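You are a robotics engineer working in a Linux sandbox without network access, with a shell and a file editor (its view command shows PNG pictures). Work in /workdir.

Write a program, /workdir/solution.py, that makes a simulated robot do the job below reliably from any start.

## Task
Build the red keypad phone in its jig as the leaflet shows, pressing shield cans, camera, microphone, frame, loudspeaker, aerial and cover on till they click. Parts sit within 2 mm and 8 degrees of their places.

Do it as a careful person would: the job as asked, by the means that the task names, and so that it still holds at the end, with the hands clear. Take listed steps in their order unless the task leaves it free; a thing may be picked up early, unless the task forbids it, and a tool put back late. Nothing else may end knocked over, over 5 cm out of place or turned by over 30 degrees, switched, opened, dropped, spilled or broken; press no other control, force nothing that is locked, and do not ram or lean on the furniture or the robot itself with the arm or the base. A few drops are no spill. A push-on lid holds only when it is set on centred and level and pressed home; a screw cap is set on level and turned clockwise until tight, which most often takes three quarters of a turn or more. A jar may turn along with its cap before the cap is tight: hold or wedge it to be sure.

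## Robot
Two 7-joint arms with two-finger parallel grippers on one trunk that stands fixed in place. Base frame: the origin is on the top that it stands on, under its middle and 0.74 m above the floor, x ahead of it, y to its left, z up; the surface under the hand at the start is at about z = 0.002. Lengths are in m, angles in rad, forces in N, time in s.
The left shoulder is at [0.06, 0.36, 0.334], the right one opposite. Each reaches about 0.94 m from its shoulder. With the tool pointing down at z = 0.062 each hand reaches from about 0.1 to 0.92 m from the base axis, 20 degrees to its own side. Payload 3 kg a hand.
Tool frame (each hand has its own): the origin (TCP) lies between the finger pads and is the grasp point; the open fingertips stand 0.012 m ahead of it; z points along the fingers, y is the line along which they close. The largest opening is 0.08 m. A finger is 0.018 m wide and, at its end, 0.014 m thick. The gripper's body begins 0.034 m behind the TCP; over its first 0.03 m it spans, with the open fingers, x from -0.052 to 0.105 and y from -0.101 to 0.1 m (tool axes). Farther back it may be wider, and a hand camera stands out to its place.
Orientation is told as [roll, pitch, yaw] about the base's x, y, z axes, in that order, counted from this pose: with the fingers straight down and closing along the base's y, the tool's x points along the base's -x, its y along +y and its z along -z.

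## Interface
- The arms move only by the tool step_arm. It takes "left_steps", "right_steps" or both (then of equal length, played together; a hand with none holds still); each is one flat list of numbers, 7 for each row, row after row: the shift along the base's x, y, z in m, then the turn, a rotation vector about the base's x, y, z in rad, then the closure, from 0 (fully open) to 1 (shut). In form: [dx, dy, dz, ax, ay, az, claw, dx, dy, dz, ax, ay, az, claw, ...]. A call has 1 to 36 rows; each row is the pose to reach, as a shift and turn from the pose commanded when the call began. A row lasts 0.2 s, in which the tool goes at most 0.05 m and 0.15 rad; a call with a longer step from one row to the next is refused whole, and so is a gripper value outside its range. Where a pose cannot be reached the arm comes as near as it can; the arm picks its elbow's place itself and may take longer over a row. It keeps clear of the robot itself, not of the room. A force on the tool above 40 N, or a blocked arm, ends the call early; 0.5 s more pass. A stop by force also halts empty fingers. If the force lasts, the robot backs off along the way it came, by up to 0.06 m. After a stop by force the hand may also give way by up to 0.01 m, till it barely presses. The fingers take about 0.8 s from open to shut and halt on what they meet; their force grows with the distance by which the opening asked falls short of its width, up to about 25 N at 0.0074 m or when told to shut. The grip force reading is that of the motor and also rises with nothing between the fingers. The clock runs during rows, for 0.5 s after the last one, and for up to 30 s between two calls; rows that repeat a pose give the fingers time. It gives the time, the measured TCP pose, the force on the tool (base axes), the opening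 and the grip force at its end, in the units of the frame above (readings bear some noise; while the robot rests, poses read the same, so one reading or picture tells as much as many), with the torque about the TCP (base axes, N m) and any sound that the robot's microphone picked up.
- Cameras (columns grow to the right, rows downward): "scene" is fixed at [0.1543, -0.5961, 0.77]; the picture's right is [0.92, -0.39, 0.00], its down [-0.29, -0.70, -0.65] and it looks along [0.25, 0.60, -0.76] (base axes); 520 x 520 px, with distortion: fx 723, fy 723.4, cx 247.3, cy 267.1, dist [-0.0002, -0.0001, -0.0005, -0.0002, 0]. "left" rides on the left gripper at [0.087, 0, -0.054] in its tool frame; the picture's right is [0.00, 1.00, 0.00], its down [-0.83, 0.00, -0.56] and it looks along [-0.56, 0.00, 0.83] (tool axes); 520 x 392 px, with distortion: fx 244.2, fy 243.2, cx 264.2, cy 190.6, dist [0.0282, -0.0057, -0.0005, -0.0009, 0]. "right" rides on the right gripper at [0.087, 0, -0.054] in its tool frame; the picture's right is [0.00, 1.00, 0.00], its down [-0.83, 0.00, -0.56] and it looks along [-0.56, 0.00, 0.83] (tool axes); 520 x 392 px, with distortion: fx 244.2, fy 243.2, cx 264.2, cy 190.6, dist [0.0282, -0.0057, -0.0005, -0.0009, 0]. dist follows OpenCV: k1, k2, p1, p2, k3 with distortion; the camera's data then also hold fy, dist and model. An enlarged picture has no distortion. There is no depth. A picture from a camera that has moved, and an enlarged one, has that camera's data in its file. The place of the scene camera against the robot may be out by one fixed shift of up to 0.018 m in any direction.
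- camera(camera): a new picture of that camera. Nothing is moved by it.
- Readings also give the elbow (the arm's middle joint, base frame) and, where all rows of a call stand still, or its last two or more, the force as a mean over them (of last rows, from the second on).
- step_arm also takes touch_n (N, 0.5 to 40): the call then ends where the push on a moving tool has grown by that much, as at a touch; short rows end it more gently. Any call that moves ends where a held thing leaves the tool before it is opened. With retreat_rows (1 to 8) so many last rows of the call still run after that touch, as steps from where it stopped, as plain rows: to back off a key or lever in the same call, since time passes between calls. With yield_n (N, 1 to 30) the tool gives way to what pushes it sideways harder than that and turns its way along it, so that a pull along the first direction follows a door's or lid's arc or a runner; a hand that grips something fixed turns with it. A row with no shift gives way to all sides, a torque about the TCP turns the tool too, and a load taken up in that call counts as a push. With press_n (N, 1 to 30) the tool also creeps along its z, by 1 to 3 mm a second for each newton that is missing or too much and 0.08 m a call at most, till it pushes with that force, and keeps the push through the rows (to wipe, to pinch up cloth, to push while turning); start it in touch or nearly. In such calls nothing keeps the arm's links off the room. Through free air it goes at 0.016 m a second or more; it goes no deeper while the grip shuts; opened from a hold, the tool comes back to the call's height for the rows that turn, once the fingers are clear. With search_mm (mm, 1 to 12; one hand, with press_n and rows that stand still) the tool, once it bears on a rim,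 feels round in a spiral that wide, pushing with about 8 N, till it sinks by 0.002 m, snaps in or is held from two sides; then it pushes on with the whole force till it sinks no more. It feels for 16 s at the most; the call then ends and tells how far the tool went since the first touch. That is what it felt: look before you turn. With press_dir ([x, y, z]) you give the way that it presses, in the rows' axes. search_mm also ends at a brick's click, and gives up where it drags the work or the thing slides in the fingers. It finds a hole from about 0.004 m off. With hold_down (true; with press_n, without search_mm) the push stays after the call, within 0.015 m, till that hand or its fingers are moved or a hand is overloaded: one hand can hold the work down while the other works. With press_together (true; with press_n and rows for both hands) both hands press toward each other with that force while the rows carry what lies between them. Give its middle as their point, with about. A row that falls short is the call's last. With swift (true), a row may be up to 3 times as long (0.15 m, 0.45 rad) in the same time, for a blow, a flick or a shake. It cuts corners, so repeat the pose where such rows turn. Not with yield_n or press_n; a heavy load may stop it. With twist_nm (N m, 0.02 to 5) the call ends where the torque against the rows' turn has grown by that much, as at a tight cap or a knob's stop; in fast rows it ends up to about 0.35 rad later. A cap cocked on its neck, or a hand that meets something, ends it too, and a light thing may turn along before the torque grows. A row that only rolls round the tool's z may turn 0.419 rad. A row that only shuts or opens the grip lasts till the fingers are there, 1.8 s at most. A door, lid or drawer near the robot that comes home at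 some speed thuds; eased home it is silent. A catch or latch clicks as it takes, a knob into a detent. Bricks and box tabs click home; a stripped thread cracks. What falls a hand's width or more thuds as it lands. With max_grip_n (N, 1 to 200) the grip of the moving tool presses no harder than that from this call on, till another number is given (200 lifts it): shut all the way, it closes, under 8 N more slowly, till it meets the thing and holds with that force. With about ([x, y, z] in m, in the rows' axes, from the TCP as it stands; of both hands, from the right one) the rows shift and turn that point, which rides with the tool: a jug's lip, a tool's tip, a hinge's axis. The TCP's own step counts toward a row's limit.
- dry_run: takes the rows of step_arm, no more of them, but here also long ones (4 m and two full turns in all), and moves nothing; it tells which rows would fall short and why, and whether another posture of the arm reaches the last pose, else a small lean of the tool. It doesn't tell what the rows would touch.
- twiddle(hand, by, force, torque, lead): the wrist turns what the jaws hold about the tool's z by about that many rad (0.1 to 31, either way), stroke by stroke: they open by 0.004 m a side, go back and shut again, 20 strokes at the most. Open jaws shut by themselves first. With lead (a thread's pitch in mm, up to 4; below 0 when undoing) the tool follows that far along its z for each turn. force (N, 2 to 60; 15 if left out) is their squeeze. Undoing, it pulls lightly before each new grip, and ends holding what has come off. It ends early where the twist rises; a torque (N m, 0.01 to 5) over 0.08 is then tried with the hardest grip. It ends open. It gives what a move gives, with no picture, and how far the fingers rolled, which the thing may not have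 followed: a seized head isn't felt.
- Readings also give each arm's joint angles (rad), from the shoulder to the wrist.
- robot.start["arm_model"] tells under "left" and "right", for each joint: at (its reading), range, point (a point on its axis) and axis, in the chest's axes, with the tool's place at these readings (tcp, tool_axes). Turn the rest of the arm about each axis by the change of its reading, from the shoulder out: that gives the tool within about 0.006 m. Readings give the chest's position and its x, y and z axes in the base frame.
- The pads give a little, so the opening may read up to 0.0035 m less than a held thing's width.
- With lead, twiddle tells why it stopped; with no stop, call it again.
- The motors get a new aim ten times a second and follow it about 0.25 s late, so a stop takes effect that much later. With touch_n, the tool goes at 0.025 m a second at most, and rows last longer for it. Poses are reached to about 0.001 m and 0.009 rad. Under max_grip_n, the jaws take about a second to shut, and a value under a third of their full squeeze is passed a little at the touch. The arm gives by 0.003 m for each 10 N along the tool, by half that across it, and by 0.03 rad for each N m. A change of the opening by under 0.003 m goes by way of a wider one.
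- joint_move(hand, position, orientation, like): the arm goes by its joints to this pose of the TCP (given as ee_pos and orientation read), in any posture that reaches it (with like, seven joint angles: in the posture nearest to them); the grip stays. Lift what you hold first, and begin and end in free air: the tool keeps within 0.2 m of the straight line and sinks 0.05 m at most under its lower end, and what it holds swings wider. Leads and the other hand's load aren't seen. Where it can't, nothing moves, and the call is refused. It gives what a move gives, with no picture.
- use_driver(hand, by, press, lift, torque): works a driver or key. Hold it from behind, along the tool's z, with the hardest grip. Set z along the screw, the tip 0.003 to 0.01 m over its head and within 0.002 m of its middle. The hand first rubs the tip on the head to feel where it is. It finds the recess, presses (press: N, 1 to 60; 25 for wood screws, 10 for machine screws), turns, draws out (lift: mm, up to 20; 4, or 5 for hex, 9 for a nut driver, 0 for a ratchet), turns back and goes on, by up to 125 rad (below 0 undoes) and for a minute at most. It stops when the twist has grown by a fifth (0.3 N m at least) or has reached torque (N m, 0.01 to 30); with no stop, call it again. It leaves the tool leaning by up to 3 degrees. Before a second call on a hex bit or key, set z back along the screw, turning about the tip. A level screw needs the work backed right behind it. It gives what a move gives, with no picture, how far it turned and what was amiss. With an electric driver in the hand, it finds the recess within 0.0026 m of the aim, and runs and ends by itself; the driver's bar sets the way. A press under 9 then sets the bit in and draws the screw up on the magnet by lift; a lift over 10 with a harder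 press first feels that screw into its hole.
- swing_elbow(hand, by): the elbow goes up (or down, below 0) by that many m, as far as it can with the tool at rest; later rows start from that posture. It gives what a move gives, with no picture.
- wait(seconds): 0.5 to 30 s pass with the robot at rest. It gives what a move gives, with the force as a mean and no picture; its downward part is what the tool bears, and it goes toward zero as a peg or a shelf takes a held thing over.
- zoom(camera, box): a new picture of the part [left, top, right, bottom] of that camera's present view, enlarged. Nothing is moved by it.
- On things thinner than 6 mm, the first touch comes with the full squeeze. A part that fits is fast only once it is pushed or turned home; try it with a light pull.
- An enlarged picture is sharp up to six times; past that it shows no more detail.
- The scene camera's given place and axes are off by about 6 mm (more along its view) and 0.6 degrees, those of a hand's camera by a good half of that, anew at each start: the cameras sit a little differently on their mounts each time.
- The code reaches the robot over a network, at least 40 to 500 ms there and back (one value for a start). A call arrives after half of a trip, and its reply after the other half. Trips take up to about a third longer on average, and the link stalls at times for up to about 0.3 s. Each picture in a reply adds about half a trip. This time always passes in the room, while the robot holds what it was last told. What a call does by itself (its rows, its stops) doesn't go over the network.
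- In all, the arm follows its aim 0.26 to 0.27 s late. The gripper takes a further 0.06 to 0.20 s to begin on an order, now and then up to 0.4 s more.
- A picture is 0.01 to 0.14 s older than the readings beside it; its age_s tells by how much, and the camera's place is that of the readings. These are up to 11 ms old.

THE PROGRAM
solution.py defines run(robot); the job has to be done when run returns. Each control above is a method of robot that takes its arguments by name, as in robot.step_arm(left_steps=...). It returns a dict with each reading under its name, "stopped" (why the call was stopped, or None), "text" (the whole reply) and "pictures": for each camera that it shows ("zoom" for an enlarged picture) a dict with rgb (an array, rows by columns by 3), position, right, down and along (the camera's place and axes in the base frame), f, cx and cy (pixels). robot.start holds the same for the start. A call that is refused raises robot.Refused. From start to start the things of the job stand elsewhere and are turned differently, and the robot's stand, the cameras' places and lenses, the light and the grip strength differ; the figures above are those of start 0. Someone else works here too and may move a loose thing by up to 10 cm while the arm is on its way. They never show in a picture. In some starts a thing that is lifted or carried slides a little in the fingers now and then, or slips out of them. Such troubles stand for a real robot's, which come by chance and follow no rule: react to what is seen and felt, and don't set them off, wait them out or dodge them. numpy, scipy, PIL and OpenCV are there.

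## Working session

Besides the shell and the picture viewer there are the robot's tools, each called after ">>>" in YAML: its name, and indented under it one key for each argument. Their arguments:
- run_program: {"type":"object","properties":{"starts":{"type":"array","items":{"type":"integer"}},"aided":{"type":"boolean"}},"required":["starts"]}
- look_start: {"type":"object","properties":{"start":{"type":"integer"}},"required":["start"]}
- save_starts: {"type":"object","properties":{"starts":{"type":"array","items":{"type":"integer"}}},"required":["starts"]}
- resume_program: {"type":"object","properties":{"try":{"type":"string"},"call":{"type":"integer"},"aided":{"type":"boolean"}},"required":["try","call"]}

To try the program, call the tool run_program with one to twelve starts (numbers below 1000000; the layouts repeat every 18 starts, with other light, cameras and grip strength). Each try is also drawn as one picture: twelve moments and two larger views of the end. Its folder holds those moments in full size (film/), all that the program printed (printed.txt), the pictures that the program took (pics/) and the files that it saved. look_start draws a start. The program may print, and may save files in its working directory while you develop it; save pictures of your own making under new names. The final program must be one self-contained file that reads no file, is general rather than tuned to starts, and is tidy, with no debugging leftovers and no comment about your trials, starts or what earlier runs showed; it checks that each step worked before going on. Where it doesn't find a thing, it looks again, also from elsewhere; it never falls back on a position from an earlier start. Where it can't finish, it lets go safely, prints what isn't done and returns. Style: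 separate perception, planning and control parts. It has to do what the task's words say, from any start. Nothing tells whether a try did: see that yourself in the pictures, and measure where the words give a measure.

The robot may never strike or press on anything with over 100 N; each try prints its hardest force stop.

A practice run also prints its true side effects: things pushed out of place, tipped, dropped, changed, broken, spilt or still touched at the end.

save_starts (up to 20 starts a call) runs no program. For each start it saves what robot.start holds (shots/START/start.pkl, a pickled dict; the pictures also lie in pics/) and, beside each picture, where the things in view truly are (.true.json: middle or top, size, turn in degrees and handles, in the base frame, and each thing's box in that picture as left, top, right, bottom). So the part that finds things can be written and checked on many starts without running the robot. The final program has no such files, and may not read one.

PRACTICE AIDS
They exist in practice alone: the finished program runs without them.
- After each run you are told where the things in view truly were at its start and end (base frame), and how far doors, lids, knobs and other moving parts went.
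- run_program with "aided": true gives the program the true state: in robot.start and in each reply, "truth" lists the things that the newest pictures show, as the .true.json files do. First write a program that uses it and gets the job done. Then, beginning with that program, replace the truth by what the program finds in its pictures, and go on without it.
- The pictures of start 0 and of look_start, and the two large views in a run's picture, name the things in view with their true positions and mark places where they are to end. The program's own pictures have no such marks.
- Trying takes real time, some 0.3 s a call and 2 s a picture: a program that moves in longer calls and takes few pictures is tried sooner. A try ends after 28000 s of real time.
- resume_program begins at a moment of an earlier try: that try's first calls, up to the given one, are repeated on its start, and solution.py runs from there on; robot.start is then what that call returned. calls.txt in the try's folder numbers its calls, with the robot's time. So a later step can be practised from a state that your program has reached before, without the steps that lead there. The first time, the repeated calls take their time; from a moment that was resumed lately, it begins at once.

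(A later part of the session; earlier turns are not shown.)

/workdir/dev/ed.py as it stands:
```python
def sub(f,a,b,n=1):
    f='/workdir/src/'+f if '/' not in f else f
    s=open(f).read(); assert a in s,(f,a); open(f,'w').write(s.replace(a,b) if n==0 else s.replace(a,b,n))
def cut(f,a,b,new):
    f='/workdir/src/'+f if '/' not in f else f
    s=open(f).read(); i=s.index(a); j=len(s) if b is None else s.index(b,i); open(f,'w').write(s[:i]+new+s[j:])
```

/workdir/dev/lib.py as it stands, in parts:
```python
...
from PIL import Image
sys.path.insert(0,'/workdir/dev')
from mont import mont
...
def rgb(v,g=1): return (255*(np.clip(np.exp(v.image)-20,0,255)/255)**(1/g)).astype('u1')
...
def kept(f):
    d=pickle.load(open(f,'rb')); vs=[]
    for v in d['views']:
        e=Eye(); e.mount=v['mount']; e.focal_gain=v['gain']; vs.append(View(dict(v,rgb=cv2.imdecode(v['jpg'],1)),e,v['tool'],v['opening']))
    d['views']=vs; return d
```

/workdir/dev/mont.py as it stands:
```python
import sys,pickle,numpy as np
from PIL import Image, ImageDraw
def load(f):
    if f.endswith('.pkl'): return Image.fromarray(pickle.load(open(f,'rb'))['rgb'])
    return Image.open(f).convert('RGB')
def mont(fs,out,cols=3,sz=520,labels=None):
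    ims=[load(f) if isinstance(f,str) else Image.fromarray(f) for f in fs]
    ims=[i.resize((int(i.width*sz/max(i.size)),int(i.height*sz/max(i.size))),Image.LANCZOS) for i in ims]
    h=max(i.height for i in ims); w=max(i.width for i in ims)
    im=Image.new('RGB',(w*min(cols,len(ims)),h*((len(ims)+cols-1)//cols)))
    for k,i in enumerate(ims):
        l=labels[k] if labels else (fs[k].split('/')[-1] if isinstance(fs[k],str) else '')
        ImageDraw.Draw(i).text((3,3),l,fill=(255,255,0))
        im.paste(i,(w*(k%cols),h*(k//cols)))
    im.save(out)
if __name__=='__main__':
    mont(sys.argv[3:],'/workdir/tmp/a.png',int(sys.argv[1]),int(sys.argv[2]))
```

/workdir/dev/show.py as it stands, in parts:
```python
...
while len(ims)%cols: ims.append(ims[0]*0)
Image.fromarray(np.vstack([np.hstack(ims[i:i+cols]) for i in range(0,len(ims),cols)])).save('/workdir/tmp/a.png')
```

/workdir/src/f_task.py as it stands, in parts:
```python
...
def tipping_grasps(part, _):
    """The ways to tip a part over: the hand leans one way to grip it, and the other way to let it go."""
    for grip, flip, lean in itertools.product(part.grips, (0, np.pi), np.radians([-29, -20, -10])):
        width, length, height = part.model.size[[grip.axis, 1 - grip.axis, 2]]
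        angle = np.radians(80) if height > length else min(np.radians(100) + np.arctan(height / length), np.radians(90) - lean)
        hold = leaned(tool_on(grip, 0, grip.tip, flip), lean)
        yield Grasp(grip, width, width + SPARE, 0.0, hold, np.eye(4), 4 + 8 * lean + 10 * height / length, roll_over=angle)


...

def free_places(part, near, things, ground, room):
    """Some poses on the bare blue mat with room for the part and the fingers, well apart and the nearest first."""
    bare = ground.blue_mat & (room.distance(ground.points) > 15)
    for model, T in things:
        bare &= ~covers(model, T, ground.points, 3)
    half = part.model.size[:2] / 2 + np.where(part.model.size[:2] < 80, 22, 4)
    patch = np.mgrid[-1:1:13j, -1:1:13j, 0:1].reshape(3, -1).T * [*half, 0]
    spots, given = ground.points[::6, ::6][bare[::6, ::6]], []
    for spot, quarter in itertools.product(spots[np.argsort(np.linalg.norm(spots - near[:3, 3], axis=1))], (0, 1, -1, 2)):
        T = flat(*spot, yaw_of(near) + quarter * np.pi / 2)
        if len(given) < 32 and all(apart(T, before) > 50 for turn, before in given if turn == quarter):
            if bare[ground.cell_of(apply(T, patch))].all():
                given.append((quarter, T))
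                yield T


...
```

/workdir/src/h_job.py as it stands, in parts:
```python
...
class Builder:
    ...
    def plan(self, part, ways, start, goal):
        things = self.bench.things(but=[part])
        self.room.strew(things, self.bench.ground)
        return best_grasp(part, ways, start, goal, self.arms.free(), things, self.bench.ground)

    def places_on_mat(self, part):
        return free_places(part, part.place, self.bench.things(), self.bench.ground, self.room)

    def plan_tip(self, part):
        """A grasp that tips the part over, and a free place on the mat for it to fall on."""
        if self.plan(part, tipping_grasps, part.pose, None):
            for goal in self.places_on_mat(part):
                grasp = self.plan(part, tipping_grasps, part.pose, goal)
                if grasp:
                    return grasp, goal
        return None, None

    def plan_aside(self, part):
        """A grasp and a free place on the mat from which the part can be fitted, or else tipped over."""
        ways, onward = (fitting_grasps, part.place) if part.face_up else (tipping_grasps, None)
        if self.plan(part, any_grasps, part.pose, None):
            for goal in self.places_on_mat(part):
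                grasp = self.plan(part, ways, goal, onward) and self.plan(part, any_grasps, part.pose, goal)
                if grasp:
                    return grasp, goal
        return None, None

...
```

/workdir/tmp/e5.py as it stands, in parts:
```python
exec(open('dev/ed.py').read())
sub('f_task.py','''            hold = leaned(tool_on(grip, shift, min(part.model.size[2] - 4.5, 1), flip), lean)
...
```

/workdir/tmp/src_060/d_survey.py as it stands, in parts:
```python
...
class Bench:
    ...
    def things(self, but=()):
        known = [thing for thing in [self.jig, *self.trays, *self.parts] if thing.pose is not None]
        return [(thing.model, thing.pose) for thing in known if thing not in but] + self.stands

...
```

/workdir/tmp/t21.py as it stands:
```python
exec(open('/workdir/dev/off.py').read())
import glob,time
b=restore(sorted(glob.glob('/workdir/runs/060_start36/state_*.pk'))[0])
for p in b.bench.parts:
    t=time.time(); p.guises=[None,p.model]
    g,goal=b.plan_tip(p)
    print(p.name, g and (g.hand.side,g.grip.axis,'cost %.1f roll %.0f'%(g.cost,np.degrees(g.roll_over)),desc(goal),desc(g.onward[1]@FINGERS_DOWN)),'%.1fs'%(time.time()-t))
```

```bash
cd /workdir && python - <<'E'
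exec(open('dev/ed.py').read())
sub('src/f_task.py','np.radians([-29, -20, -10])','np.radians([-29, -22])')
sub('src/f_task.py','np.radians(90) - lean)','np.radians(82) - lean)')
sub('src/f_task.py','4 + 8 * lean + 10 * height / length','10 * (1 + 2 * lean + height / length) + 1')
sub('src/f_task.py','def free_places(part, near, things, ground, room):','def free_places(part, near, margin, things, ground, room):')
sub('src/f_task.py','''with room for the part and the fingers, well apart''','''with a margin round the part, well apart''')
sub('src/f_task.py','np.where(part.model.size[:2] < 80, 22, 4)','np.where(part.model.size[:2] < 80, margin, margin - 18)')
cut('src/h_job.py','''    def places_on_mat(self, part):''','''    def plan_aside(self, part):''','''    def places_on_mat(self, part, near, margin):
        return free_places(part, near, margin, self.bench.things(but=[part]), self.bench.ground, self.room)

    def plan_tip(self, part):
        """A grasp that tips the part over, and a free place on the mat for it to fall on."""
        goals = self.places_on_mat(part, part.pose, 32) if self.plan(part, tipping_grasps, part.pose, None) else ()
        plans = (plan for goal in goals for plan in [(self.plan(part, tipping_grasps, part.pose, goal), goal)] if plan[0])
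        return min(itertools.islice(plans, 4), key=lambda plan: plan[0].cost, default=(None, None))

''')
sub('src/h_job.py','for goal in self.places_on_mat(part):\n                grasp = self.plan(part, ways','for goal in self.places_on_mat(part, part.place, 22):\n                grasp = self.plan(part, ways')
E
dev/build.sh dev/x3.py; python tmp/t21.py
```

```text
front shell ('left', 0, 'cost 7.5 roll 103', '540.00 305.00 2.00 yaw 64.9 tilt 0.0', '577.52 287.44 63.37 yaw 154.9 tilt 74.2') 1.4s
earpiece ('left', 0, 'cost 11.4 roll 111', '360.00 110.00 2.00 yaw 179.0 tilt 0.0', '360.16 118.75 58.14 yaw 89.0 tilt 82.0') 5.1s
display None 0.5s
keypad None 0.5s
circuit board None 0.1s
small shield can ('left', 0, 'cost 15.3 roll 104', '465.00 -220.00 2.00 yaw 89.5 tilt 0.0', '458.77 -219.94 58.14 yaw 179.5 tilt 82.0') 3.3s
large shield can None 0.1s
microphone ('left', 0, 'cost 12.1 roll 111', '345.00 110.00 2.00 yaw 177.9 tilt 0.0', '345.34 119.21 58.14 yaw 87.9 tilt 82.0') 2.8s
camera ('left', 1, 'cost 14.8 roll 111', '480.00 -190.00 2.00 yaw -179.7 tilt 0.0', '472.64 -190.03 58.14 yaw -179.7 tilt 82.0') 6.5s
inner frame ('left', 0, 'cost 6.0 roll 103', '435.00 155.00 2.00 yaw 177.6 tilt 0.0', '436.62 194.24 61.32 yaw -92.4 tilt 74.0') 2.1s
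aerial ('left', 1, 'cost 10.6 roll 104', '465.00 -235.00 2.00 yaw 178.6 tilt 0.0', '470.61 -235.14 58.14 yaw 178.6 tilt 82.0') 4.6s
vibration motor ('left', 1, 'cost 13.3 roll 111', '450.00 -235.00 2.00 yaw 178.7 tilt 0.0', '442.41 -234.83 58.14 yaw 178.7 tilt 82.0') 5.1s
loudspeaker ('right', 0, 'cost 11.3 roll 111', '465.00 -220.00 2.00 yaw 88.7 tilt 0.0', '463.02 -219.96 58.14 yaw 178.7 tilt 82.0') 7.2s
SIM card None 0.1s
torch ('left', 0, 'cost 13.7 roll 111', '345.00 110.00 2.00 yaw -179.2 tilt 0.0', '344.92 115.30 58.14 yaw 90.8 tilt 82.0') 3.0s
earphone jack ('left', 0, 'cost 13.7 roll 111', '450.00 -235.00 2.00 yaw -90.8 tilt 0.0', '445.42 -234.94 58.14 yaw 179.2 tilt 82.0') 3.8s
battery None 0.6s
back cover None 0.6s
```

>>> run_program:
  starts: [0,5,9]
  aided: true

```text
start 0: the program ran to its end; ended at 663 s after 491 calls; force stops 0; side effects: none; picture: runs/061_start0/film.png
truly, at the start (base frame, m): front shell middle [0.536, 0.316, 0.006], turned -115.0 degrees; keypad middle [0.234, 0.167, 0.015], turned -111.0 degrees; display middle [0.267, 0.24, 0.015], turned -118.0 degrees; earpiece middle [0.33, -0.062, 0.015], turned -91.0 degrees; circuit board middle [0.3, 0.315, 0.015], turned -112.0 degrees; vibration motor middle [0.282, -0.153, 0.015], turned -91.0 degrees; earphone jack middle [0.281, -0.197, 0.016], turned -91.0 degrees; torch module middle [0.236, -0.058, 0.016], turned -91.0 degrees; sim card middle [0.233, -0.184, 0.013], turned -91.0 degrees; phone battery middle [0.421, -0.309, 0.006], turned 176.0 degrees; large shield can middle [0.353, -0.278, 0.003], turned -134.0 degrees; small shield can middle [0.328, -0.156, 0.012], turned -91.0 degrees; phone camera middle [0.327, -0.198, 0.016],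 turned -91.0 degrees; microphone middle [0.284, -0.057, 0.014], turned -91.0 degrees; inner frame middle [0.44, 0.156, 0.005], turned -2.0 degrees; round loudspeaker middle [0.283, -0.103, 0.016], turned -91.0 degrees
truly, at the end (base frame, m): front shell middle [0.543, 0.303, 0.006], turned 66.0 degrees; keypad middle [0.449, 0.02, 0.004], turned 0.0 degrees; display middle [0.267, 0.24, 0.015], turned -118.0 degrees; earpiece middle [0.33, -0.062, 0.015], turned -91.0 degrees; circuit board middle [0.3, 0.315, 0.015], turned -112.0 degrees; vibration motor middle [0.282, -0.153, 0.015], turned -91.0 degrees; earphone jack middle [0.454, -0.235, 0.005], turned -92.0 degrees; torch module middle [0.236, -0.058, 0.016], turned -91.0 degrees; sim card middle [0.233, -0.184, 0.013], turned -91.0 degrees; phone battery middle [0.421, -0.309, 0.006], turned 176.0 degrees; large shield can middle [0.325, -0.268, 0.003], turned -135.0 degrees; small shield can middle [0.328, -0.156, 0.012], turned -91.0 degrees; phone camera middle [0.327, -0.198, 0.016], turned -91.0 degrees; microphone middle [0.284, -0.057, 0.014], turned -91.0 degrees; inner frame middle [0.434, 0.158, 0.005], turned 177.0 degrees; round loudspeaker middle [0.345, 0.11, 0.005], turned -90.0 degrees
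.30
   held [-0.04 -0.01  0.03] [-0.05  0.01  0.  ] sup 0.86 w 46.30
   release at [ 0.   -0.    0.47] F 0.1
  plan keypad 449.80 20.13 2.43 yaw -0.0 tilt 0.0 aside ('right', 1, 'cost 1.6 open 53 turn 0', '0.00 0.00 12.50 yaw 0.0 tilt 0.0')
   steep 0.83 0.01 -0.06 0.00 yaw -0.0 tilt 0.0
   found 449.87 20.13 2.08 yaw -0.0 tilt 0.2 sup 0.91 like 0.98
  plan keypad 449.92 20.21 2.00 yaw 0.0 tilt 0.0 aside ('right', 1, 'cost 1.6 open 53 turn 0', '0.00 0.00 12.60 yaw 0.0 tilt 0.0')
   before grip [0.02 0.08 0.19] sup 0.87 F -0.1
   held [0.16 0.14 0.35] [ 0.21 -0.37 -0.09] sup 0.84 w 46.30
   held [ 0.01  0.   -0.  ] [0.01 0.02 0.02] sup 0.86 w 46.30
   release at [-0.   -0.    0.59] F -0.3
== inner frame real 388
  plan inner frame 440.36 154.91 2.00 yaw -2.3 tilt 0.0 aside ('right', 0, 'cost 6.6 open 55 turn 0', '-0.00 -0.07 15.37 yaw -90.0 tilt 29.0')
   steep 0.52 -0.32 0.45 0.00 yaw -0.2 tilt 0.0
   found 439.99 155.39 1.23 yaw -2.2 tilt 1.7 sup 0.66 like 0.99
  plan inner frame 439.99 155.39 1.23 yaw -2.2 tilt 1.7 aside ('right', 0, 'cost 9.9 open 55 turn 0', '0.00 0.07 16.96 yaw 90.0 tilt 29.0')
   before grip [ 0.48  0.99 -0.08] sup 0.62 F 0.3
   held [-1.22  0.84  0.17] [0.06 0.76 2.22] sup 0.59 w 49.40
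    low None floor 83
    low 6 floor 83
   held [ 0.07 -0.33  0.1 ] [-0.07  0.16  0.16] sup 0.56 w 49.40
   release at [ -0.85 -53.97  63.11] F 0.2
   TIPPED by 103 435.00 155.00 2.00 yaw 177.8 tilt 0.0
   LANDED true [434 158   5] yaw 177.0 tilt 180
== front shell real 441
  plan front shell 536.04 315.89 2.00 yaw -115.0 tilt 0.0 aside ('left', 0, 'cost 9.0 open 59 turn 0', '0.00 0.07 15.37 yaw 90.0 tilt 29.0')
   steep 0.66 -0.13 0.39 0.00 yaw -0.0 tilt 0.0
   found 536.25 315.97 2.19 yaw -115.1 tilt 0.2 sup 0.79 like 0.97
  plan front shell 536.29 316.02 2.00 yaw -115.1 tilt 0.0 aside ('left', 0, 'cost 7.5 open 59 turn 0', '0.00 0.07 15.37 yaw 90.0 tilt 29.0')
   before grip [0.44 0.36 0.39] sup 0.75 F 0.0
   held [-0.41  0.99  0.01] [-0.08 -0.23 -0.17] sup 0.72 w 53.80
    low None floor 85
    low 10 floor 85
   held [ 0.12  0.61 -0.09] [0.12 0.07 0.13] sup 0.74 w 53.80
   release at [  0.03 -56.28  65.  ] F 0.1
   TIPPED by 103 540.00 305.00 2.00 yaw 64.9 tilt 0.0
   LANDED true [543 303   6] yaw 66.0 tilt 180
Not fitted: front shell, earpiece, display, keypad, circuit board, small shield can, large shield can, microphone, camera, inner frame, aerial, vibration motor, loudspeaker, SIM card, torch, earphone jack, battery, back cover
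clock 663.3

start 5: the program ran to its end; ended at 752 s after 453 calls; force stops 1, the hardest at 40 N; side effects: none; picture: runs/061_start5/film.png
truly, at the start (base frame, m): front shell middle [0.429, 0.303, 0.006], turned 15.0 degrees; keypad middle [0.242, 0.151, 0.015], turned -78.0 degrees; display middle [0.23, 0.23, 0.015], turned -85.0 degrees; earpiece middle [0.33, -0.128, 0.015], turned -88.0 degrees; circuit board middle [0.218, 0.311, 0.015], turned -79.0 degrees; vibration motor middle [0.288, -0.222, 0.015], turned -88.0 degrees; earphone jack middle [0.289, -0.265, 0.016], turned -88.0 degrees; torch module middle [0.236, -0.13, 0.016], turned -88.0 degrees; sim card middle [0.241, -0.256, 0.013], turned -88.0 degrees; phone battery middle [0.43, -0.266, 0.006], turned -170.0 degrees; large shield can middle [0.318, 0.12, 0.006], turned -166.0 degrees; small shield can middle [0.334, -0.222, 0.012], turned -88.0 degrees; phone camera middle [0.335, -0.264, 0.016], turned -88.0 degrees; microphone middle [0.284, -0.126, 0.014], turned -88.0 degrees; inner frame middle [0.44, 0.125, 0.005], turned -19.0 degrees; round loudspeaker middle [0.286, -0.172, 0.016], turned -88.0 degrees
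truly, at the end (base frame, m): front shell middle [0.429, 0.303, 0.006], turned 15.0 degrees; keypad middle [0.242, 0.153, 0.015], turned -78.0 degrees; display middle [0.23, 0.232, 0.015], turned -85.0 degrees; earpiece middle [0.362, 0.177, 0.004], turned -177.0 degrees; circuit board middle [0.202, 0.329, 0.014], turned -76.0 degrees; vibration motor middle [0.287, -0.241, 0.015], turned -83.0 degrees; earphone jack middle [0.292, -0.284, 0.016], turned -83.0 degrees; torch module middle [0.229, -0.153, 0.016], turned -84.0 degrees; sim card middle [0.243, -0.281, 0.013], turned -85.0 degrees; phone battery middle [0.531, 0.289, 0.006], turned 107.0 degrees; large shield can middle [0.318, 0.121, 0.006], turned -167.0 degrees; small shield can middle [0.333, -0.237, 0.012], turned -83.0 degrees; phone camera middle [0.338, -0.279, 0.016], turned -83.0 degrees; microphone middle [0.473, -0.189, 0.003], turned 5.0 degrees; inner frame middle [0.44, 0.125, 0.005], turned -19.0 degrees; round loudspeaker middle [0.281, -0.191, 0.016], turned -83.0 degrees
re grip [1.23 0.15 0.25] sup 0.86 F 0.4
   held [-0.06 -0.04  0.11] [0.1  0.18 0.02] sup 0.83 w 7.80
    low 6 floor 41
   held [-0.02  0.02  0.03] [ 0.04 -0.08 -0.04] sup 0.84 w 7.80
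   release at [-18.35   0.09  53.19] F 0.9
   TIPPED by 106 345.00 305.00 2.00 yaw -83.4 tilt 0.0
   LANDED None
== battery real 394
  plan battery 429.95 -267.54 2.00 yaw -170.3 tilt 0.0 aside ('left', 0, 'cost 13.3 open 45 turn 0', '0.00 1.79 15.04 yaw 90.0 tilt 22.0')
   steep 0.61 -0.46 -0.56 -0.00 yaw -0.0 tilt 0.0
   found 430.36 -266.84 2.40 yaw -170.4 tilt 0.2 sup 0.86 like 0.95
  plan battery 430.44 -267.13 2.00 yaw -170.5 tilt 0.0 aside ('left', 0, 'cost 13.3 open 45 turn 0', '0.00 1.79 15.04 yaw 90.0 tilt 22.0')
   before grip [0.02 0.67 0.36] sup 0.84 F -0.6
   held [ 0.05  0.21 -0.05] [0.39 0.09 0.07] sup 0.85 w 39.30
    low None floor 47
    low None floor 47
   held [-0.03  0.32 -0.16] [-0.13  0.01  0.15] sup 0.84 w 39.30
   release at [ -0.08 -27.22  60.69] F -0.1
   TIPPED by 104 540.00 290.00 2.00 yaw 99.5 tilt 0.0
   LANDED true [531 289   6] yaw 107.0 tilt 180
== circuit board real 471
  plan circuit board 217.40 311.26 13.10 yaw -79.4 tilt 0.0 aside None
   steep 0.68 0.11 0.21 0.00 yaw -0.0 tilt 0.0
   found 217.70 311.23 13.23 yaw -79.4 tilt 0.2 sup 0.86 like 0.92
  plan circuit board 217.73 311.52 13.10 yaw -79.5 tilt 0.0 aside None
  push 289.80 324.88 19.50 yaw -169.5 tilt 0.0 [-13.77  -2.55   0.  ]
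    touch z 6.00 F -0.3
    drag z 5.90 F 0.3
  plan circuit board 203.97 308.97 13.10 yaw -79.5 tilt 0.0 aside None
   steep 0.61 0.33 2.17 0.00 yaw -0.3 tilt 0.0
   found 206.51 308.59 14.25 yaw -80.0 tilt 0.6 sup 0.84 like 0.92
  haul None None
  plan circuit board 205.62 309.92 13.10 yaw -79.8 tilt 0.0 aside None
  push 212.89 269.37 19.50 yaw -169.8 tilt 0.0 [-2.47 13.78  0.  ]
    touch z 5.90 F 1.8
    drag z 6.10 F 0.3
  plan circuit board 203.15 323.70 13.10 yaw -79.8 tilt 0.0 aside None
   steep 0.68 1.10 0.40 0.00 yaw -0.1 tilt 0.0
   found 203.89 322.46 13.66 yaw -80.0 tilt 0.4 sup 0.86 like 0.91
  haul None [27.3  16.69  0.  ]
  plan circuit board 203.44 323.08 13.10 yaw -80.0 tilt 0.0 aside None
  push 210.79 281.09 19.50 yaw 145.0 tilt 0.0 [ 8.02 11.47  0.  ]
    touch z 12.80 F 3.6
    drag z 12.90 F 3.4
Not fitted: front shell, earpiece, display, keypad, circuit board, small shield can, large shield can, microphone, camera, inner frame, aerial, vibration motor, loudspeaker, SIM card, torch, earphone jack, battery, back cover
clock 752.3

start 9: the program ran to its end; ended at 667 s after 412 calls; force stops 0; side effects: none; picture: runs/061_start9/film.png
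truly, at the start (base frame, m): front shell middle [0.509, 0.274, 0.006], turned 5.0 degrees; keypad middle [0.323, 0.146, 0.015], turned -73.0 degrees; display middle [0.304, 0.224, 0.015], turned -80.0 degrees; earpiece middle [0.227, -0.076, 0.015], turned -54.0 degrees; circuit board middle [0.284, 0.303, 0.015], turned -74.0 degrees; vibration motor middle [0.243, -0.177, 0.015], turned -54.0 degrees; earphone jack middle [0.269, -0.213, 0.016], turned -54.0 degrees; torch module middle [0.149, -0.129, 0.016], turned -54.0 degrees; sim card middle [0.223, -0.231, 0.013], turned -54.0 degrees; phone battery middle [0.394, -0.245, 0.006], turned 41.0 degrees; large shield can middle [0.496, 0.057, 0.01], turned -57.0 degrees; small shield can middle [0.282, -0.152, 0.012], turned -54.0 degrees; phone camera middle [0.306, -0.186, 0.016], turned -54.0 degrees; inner frame middle [0.485, 0.099, 0.005], turned -5.0 degrees; round loudspeaker middle [0.214, -0.137, 0.016], turned -54.0 degrees; aerial middle [0.186, -0.179, 0.015], turned -54.0 degrees
truly, at the end (base frame, m): front shell middle [0.509, 0.274, 0.006], turned 5.0 degrees; keypad middle [0.323, 0.146, 0.015], turned -73.0 degrees; display middle [0.625, 0.318, 0.004], turned -169.0 degrees; earpiece middle [0.227, -0.075, 0.015], turned -54.0 degrees; circuit board middle [0.284, 0.303, 0.015], turned -74.0 degrees; vibration motor middle [0.332, -0.101, 0.004], turned 39.0 degrees; earphone jack middle [0.27, -0.212, 0.016], turned -54.0 degrees; sim card middle [0.224, -0.231, 0.013], turned -54.0 degrees; phone battery middle [0.394, -0.245, 0.006], turned 41.0 degrees; large shield can middle [0.496, 0.057, 0.01], turned -57.0 degrees; small shield can middle [0.301, -0.154, 0.007], turned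 -62.0 degrees; phone camera middle [0.359, -0.143, 0.005], turned -141.0 degrees; microphone middle [0.188, -0.099, 0.014], turned -54.0 degrees; inner frame middle [0.485, 0.099, 0.005], turned -5.0 degrees; round loudspeaker middle [0.215, -0.136, 0.016], turned -54.0 degrees; aerial middle [0.186, -0.179, 0.015], turned -54.0 degrees
0.83 like 0.93
  plan small shield can 285.38 -149.38 10.60 yaw -53.9 tilt 47.2 aside None
  push 272.72 -158.62 26.80 yaw 36.1 tilt 0.0 [11.31  8.26  0.  ]
    touch z 12.90 F 0.0
    drag z 12.90 F 3.9
  plan small shield can 296.68 -141.12 10.60 yaw -53.9 tilt 47.2 aside ('right', 0, 'cost 12.2 open 20 turn 0', '0.00 0.07 14.40 yaw 90.0 tilt 29.0')
   steep 0.65 0.83 -1.64 -1.76 yaw -9.6 tilt 47.2
   found 295.72 -142.84 6.28 yaw -63.2 tilt 0.9 sup 0.88 like 0.96
  plan small shield can 295.95 -142.69 6.00 yaw -63.3 tilt 0.0 aside None
  push 286.71 -120.89 19.50 yaw 26.7 tilt 0.0 [  6.29 -12.51   0.  ]
    touch z 6.00 F 3.4
    drag z 6.10 F 0.8
== display real 355
  plan display 304.14 222.92 13.10 yaw -80.0 tilt 0.0 aside ('left', 1, 'cost 19.9 open 64 turn 0', '-1.79 0.00 14.29 yaw 180.0 tilt 22.0')
   steep 0.77 -0.79 0.05 -0.00 yaw 0.0 tilt 0.0
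   found 304.07 223.62 13.95 yaw -80.2 tilt 0.5 sup 0.86 like 0.99
  plan display 303.96 224.39 13.10 yaw -80.0 tilt 0.0 aside ('left', 1, 'cost 18.4 open 64 turn 0', '-1.79 0.00 14.29 yaw 180.0 tilt 22.0')
   before grip [-1.45 -0.19  0.21] sup 0.69 F -0.2
   held [-0.05  0.38  0.54] [1.25 0.11 0.24] sup 0.69 w 58.50
    low None floor 41
    low None floor 41
refused
   held [ 0.48 -0.12 -0.03] [-0.02 -0.17 -0.69] sup 0.69 w 58.50
   release at [19.18 -0.2  59.88] F -0.9
   TIPPED by 104 630.00 320.00 2.00 yaw 10.0 tilt 0.0
   LANDED true [625 318   4] yaw -169.0 tilt 180
== back cover real 411
  plan back cover 473.16 -49.60 2.00 yaw 15.3 tilt 0.0 aside ('left', 0, 'cost 10.4 open 59 turn 0', '-0.00 -1.79 15.04 yaw -90.0 tilt 22.0')
   steep 0.73 0.61 0.31 0.00 yaw 0.0 tilt 0.0
   neighbour inner frame 0.00 0.00 0.00 0.00 yaw 0.0 tilt 0.0
   found 473.65 -48.99 1.97 yaw 15.4 tilt 0.3 sup 0.91 like 1.00
  plan back cover 473.67 -49.02 2.00 yaw 15.4 tilt 0.0 aside ('left', 0, 'cost 10.4 open 59 turn 0', '-0.00 -1.79 15.04 yaw -90.0 tilt 22.0')
   before grip [-0.06 -0.26  0.12] sup 0.74 F 0.0
   held [ 0.27 -0.28  0.02] [-0.17  0.08 -0.14] sup 0.76 w 53.80
    low None floor 83
    low 8 floor 83
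   held [-0.01 -0.03 -0.05] [ 0.03  0.09 -0.01] sup 0.72 w 53.80
   release at [ 0.04 58.9  65.78] F -0.5
   TIPPED by 104 450.00 -100.00 2.00 yaw -164.6 tilt 0.0
   LANDED None
Not fitted: front shell, earpiece, display, keypad, circuit board, small shield can, large shield can, microphone, camera, inner frame, aerial, vibration motor, loudspeaker, SIM card, torch, earphone jack, battery, back cover
clock 666.6
```

```bash
cd /workdir; for k in 0 5 9; do echo "--- $k"; grep -E "^==|TIPPED|LANDED|^the |stopped|heard|  push|  haul|plan.*None" runs/061_start$k/printed.txt | cut -c1-130; done; ls runs/061_start*/ | grep back; grep -n "def kept" -A14 dev/lib.py; grep -n "def mont" -A10 dev/lib.py;  grep -n "def ortho" -A12 dev/lib.py; grep -n "def overlay" -A12 dev/lib.py
```

```text
--- 0
== earphone jack real 111
   TIPPED by 111 450.00 -235.00 2.00 yaw -91.0 tilt 0.0
   LANDED true [ 454 -235    5] yaw -92.0 tilt 0
== loudspeaker real 169
== large shield can real 264
  plan large shield can 352.31 -278.10 2.00 yaw -135.0 tilt 0.0 aside None
  plan large shield can 353.37 -277.63 1.77 yaw -133.9 tilt 5.8 aside None
  push 372.33 -295.85 15.50 yaw -133.9 tilt 0.0 [-10.09   9.7    0.  ]
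  plan large shield can 343.28 -267.93 1.77 yaw -133.9 tilt 5.8 aside None
  plan large shield can 344.94 -269.70 2.00 yaw -133.8 tilt 0.0 aside None
  push 361.02 -252.95 15.50 yaw -133.8 tilt 0.0 [ -9.69 -10.1   -0.  ]
  plan large shield can 335.25 -279.81 2.00 yaw -133.8 tilt 0.0 aside None
  plan large shield can 334.75 -277.09 1.78 yaw -131.6 tilt 5.9 aside None
  push 350.75 -291.29 15.50 yaw 138.4 tilt 0.0 [-10.47   9.29   0.  ]
== keypad real 327
== inner frame real 388
   TIPPED by 103 435.00 155.00 2.00 yaw 177.8 tilt 0.0
   LANDED true [434 158   5] yaw 177.0 tilt 180
== front shell real 441
   TIPPED by 103 540.00 305.00 2.00 yaw 64.9 tilt 0.0
   LANDED true [543 303   6] yaw 66.0 tilt 180
--- 5
== microphone real 119
   TIPPED by 111 465.00 -190.00 2.00 yaw 2.4 tilt 0.0
   LANDED true [ 473 -189    3] yaw 5.0 tilt 0
== earpiece real 192
   TIPPED by 111 360.00 185.00 2.00 yaw 2.5 tilt 0.0
   LANDED true [362 177   4] yaw -177.0 tilt 180
== SIM card real 238
  plan SIM card 240.83 -256.17 13.10 yaw -87.6 tilt 0.0 aside None
  plan SIM card 240.88 -255.67 13.10 yaw -87.6 tilt 0.0 aside None
  push 240.11 -236.90 19.50 yaw 92.4 tilt 0.0 [  0.58 -13.99   0.  ]
  plan SIM card 241.46 -269.66 13.10 yaw -87.6 tilt 0.0 aside None
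  plan SIM card 242.24 -268.22 13.10 yaw -85.9 tilt 0.0 aside None
  push 240.91 -249.48 19.50 yaw 94.1 tilt 0.0 [  1.   -13.96   0.  ]
  plan SIM card 243.24 -282.18 13.10 yaw -85.9 tilt 0.0 aside None
  plan SIM card 244.25 -281.14 13.10 yaw -85.3 tilt 0.0 aside None
  push 242.69 -262.42 19.50 yaw 94.7 tilt 0.0 [  1.16 -13.95   0.  ]
      stopped stopped (right hand): the force on the tool passed its limit at 40 N (the readings are from after the stop); the com
stopped (right hand): the force on the tool passed its limit at 40 N (the readings are from after the stop); the commanded pose is
== aerial real 330
   TIPPED by 106 345.00 305.00 2.00 yaw -83.4 tilt 0.0
   LANDED None
== battery real 394
   TIPPED by 104 540.00 290.00 2.00 yaw 99.5 tilt 0.0
   LANDED true [531 289   6] yaw 107.0 tilt 180
== circuit board real 471
  plan circuit board 217.40 311.26 13.10 yaw -79.4 tilt 0.0 aside None
  plan circuit board 217.73 311.52 13.10 yaw -79.5 tilt 0.0 aside None
  push 289.80 324.88 19.50 yaw -169.5 tilt 0.0 [-13.77  -2.55   0.  ]
  plan circuit board 203.97 308.97 13.10 yaw -79.5 tilt 0.0 aside None
  haul None None
  plan circuit board 205.62 309.92 13.10 yaw -79.8 tilt 0.0 aside None
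  push 212.89 269.37 19.50 yaw -169.8 tilt 0.0 [-2.47 13.78  0.  ]
  plan circuit board 203.15 323.70 13.10 yaw -79.8 tilt 0.0 aside None
  haul None [27.3  16.69  0.  ]
  plan circuit board 203.44 323.08 13.10 yaw -80.0 tilt 0.0 aside None
  push 210.79 281.09 19.50 yaw 145.0 tilt 0.0 [ 8.02 11.47  0.  ]
--- 9
== vibration motor real 120
   TIPPED by 111 330.00 -100.00 2.00 yaw 35.9 tilt 0.0
   LANDED true [ 332 -101    4] yaw 39.0 tilt 180
== camera real 187
   TIPPED by 111 360.00 -145.00 2.00 yaw -143.7 tilt 0.0
   LANDED true [ 359 -143    5] yaw -141.0 tilt 180
== torch real 231
   TIPPED by 111 390.00 -100.00 2.00 yaw 38.1 tilt 0.0
   LANDED true [362 -64   5] yaw 38.0 tilt 180
== small shield can real 284
the right hand does not get there
      stopped stopped in row 5 (right hand): the force on the tool changed by as much as was asked; the commanded pose now lies on
  plan small shield can 285.38 -149.38 10.60 yaw -53.9 tilt 47.2 aside None
  push 272.72 -158.62 26.80 yaw 36.1 tilt 0.0 [11.31  8.26  0.  ]
  plan small shield can 295.95 -142.69 6.00 yaw -63.3 tilt 0.0 aside None
  push 286.71 -120.89 19.50 yaw 26.7 tilt 0.0 [  6.29 -12.51   0.  ]
== display real 355
   TIPPED by 104 630.00 320.00 2.00 yaw 10.0 tilt 0.0
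   LANDED true [625 318   4] yaw -169.0 tilt 180
== back cover real 411
   TIPPED by 104 450.00 -100.00 2.00 yaw -164.6 tilt 0.0
   LANDED None
006_back_earphone_jack.pkl
031_back_inner_frame.pkl
035_back_front_shell.pkl
006_back_microphone.pkl
010_back_earpiece.pkl
017_back_aerial.pkl
021_back_battery.pkl
006_back_vibration_motor.pkl
010_back_camera.pkl
014_back_torch.pkl
024_back_display.pkl
025_found_back_cover.pkl
026_held_back_cover.pkl
027_held_back_cover.pkl
028_back_back_cover.pkl
45:def kept(f):
46-    d=pickle.load(open(f,'rb')); vs=[]
47-    for v in d['views']:
48-        e=Eye(); e.mount=v['mount']; e.focal_gain=v['gain']; vs.append(View(dict(v,rgb=cv2.imdecode(v['jpg'],1)),e,v['tool'],v['opening']))
49-    d['views']=vs; return d
24:def ortho(v,T,x0,x1,y0,y1,z,res=.1):
25-    g=np.mgrid[y1:y0:-res,x0:x1:res]; P=apply(T,np.dstack([g[1],g[0],np.full(g[0].shape,z)])); px=v.project(P)
26-    ok=np.all((px>0)&(px<PICTURE-1),-1); return v.sample(px),ok
27-def log(*a,**k): print(*a,**k)
28-NAMES={'front shell':'shell','keypad':'keypad','display':'display','earpiece':'earpiece','circuit board':'board','vibration motor':'motor','earphone jack':'jack','torch module':'torch','sim card':'sim','phone battery':'battery','large shield can':'lcan','small shield can':'scan','phone camera':'camera','microphone':'microphone','inner frame':'frame','round loudspeaker':'speaker','aerial':'aerial','back cover':'cover'}
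29-def survey(k):
30-    s=pickle.load(open(f'/workdir/surveys/{k}.pkl','rb')); eyes={'left':Eye(),'right':Eye()}
31-    s['V']=[]
32-    for st in s['st']:
33-        e=eyes[st['side']]; e.balance(st['views'][4]['rgb']); s['V'].append([View(d,e,d['tool'],1000*d['width']) for d in st['views']])
34-    return s
35-def sheet_rgb(sh,g=1): 
36-    im=np.clip(np.exp(sh.image)-20,0,255)*sh.valid[...,None]; return np.ascontiguousarray(np.uint8(255*(im/255)**(1/g)).transpose(1,0,2)[::-1,::-1])
15:def overlay(v,items,g=1,cover=()):
16-    im=rgb(v,g).copy()
17-    for m,T in items:
18-        t=Trace(m,T,v,.6,cover); o,w=t.nearest(.25)
19-        for u,wi in zip(t.pixels,w): cv2.circle(im,(int(u[0]*16),int(u[1]*16)),18,(0,255,0) if wi>.4 else (255,0,255),-1,cv2.LINE_AA,4)
20-    return im
21-def desc(T): return '%.2f %.2f %.2f yaw %.1f tilt %.1f'%(*T[:3,3],np.degrees(yaw_of(T)),np.degrees(tilt_of(T)))
22-def loadv2(f,eye):
23-    p=pickle.load(open(f,'rb')); v=View(p,eye,p['tool'],1000*p['width']); v.name=f.split('/')[-1]; return v
24-def ortho(v,T,x0,x1,y0,y1,z,res=.1):
25-    g=np.mgrid[y1:y0:-res,x0:x1:res]; P=apply(T,np.dstack([g[1],g[0],np.full(g[0].shape,z)])); px=v.project(P)
26-    ok=np.all((px>0)&(px<PICTURE-1),-1); return v.sample(px),ok
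27-def log(*a,**k): print(*a,**k)
```

```bash
cd /workdir && cat > tmp/t22.py <<'E'
import sys; sys.path.insert(0,'/workdir/dev')
from lib import *
import glob
ims=[]
for f in sys.argv[2:]:
    d=kept(f)
    for i in eval(sys.argv[1]):
        im=rgb(d['views'][i],1).copy(); im=cv2.resize(im,(390,294),interpolation=cv2.INTER_AREA)
        cv2.putText(im,f.split('/')[-1][4:-4],(5,15),0,.5,(255,255,0),1); ims.append(im)
while len(ims)%4: ims.append(0*ims[0])
cv2.imwrite('/workdir/tmp/a.png',np.vstack([np.hstack(ims[i:i+4]) for i in range(0,len(ims),4)])[...,::-1])
E
python tmp/t22.py "[0,1]" $(ls runs/061_start*/*_back_*.pkl | grep -v "found\|held")
```

```text
(no output)
```

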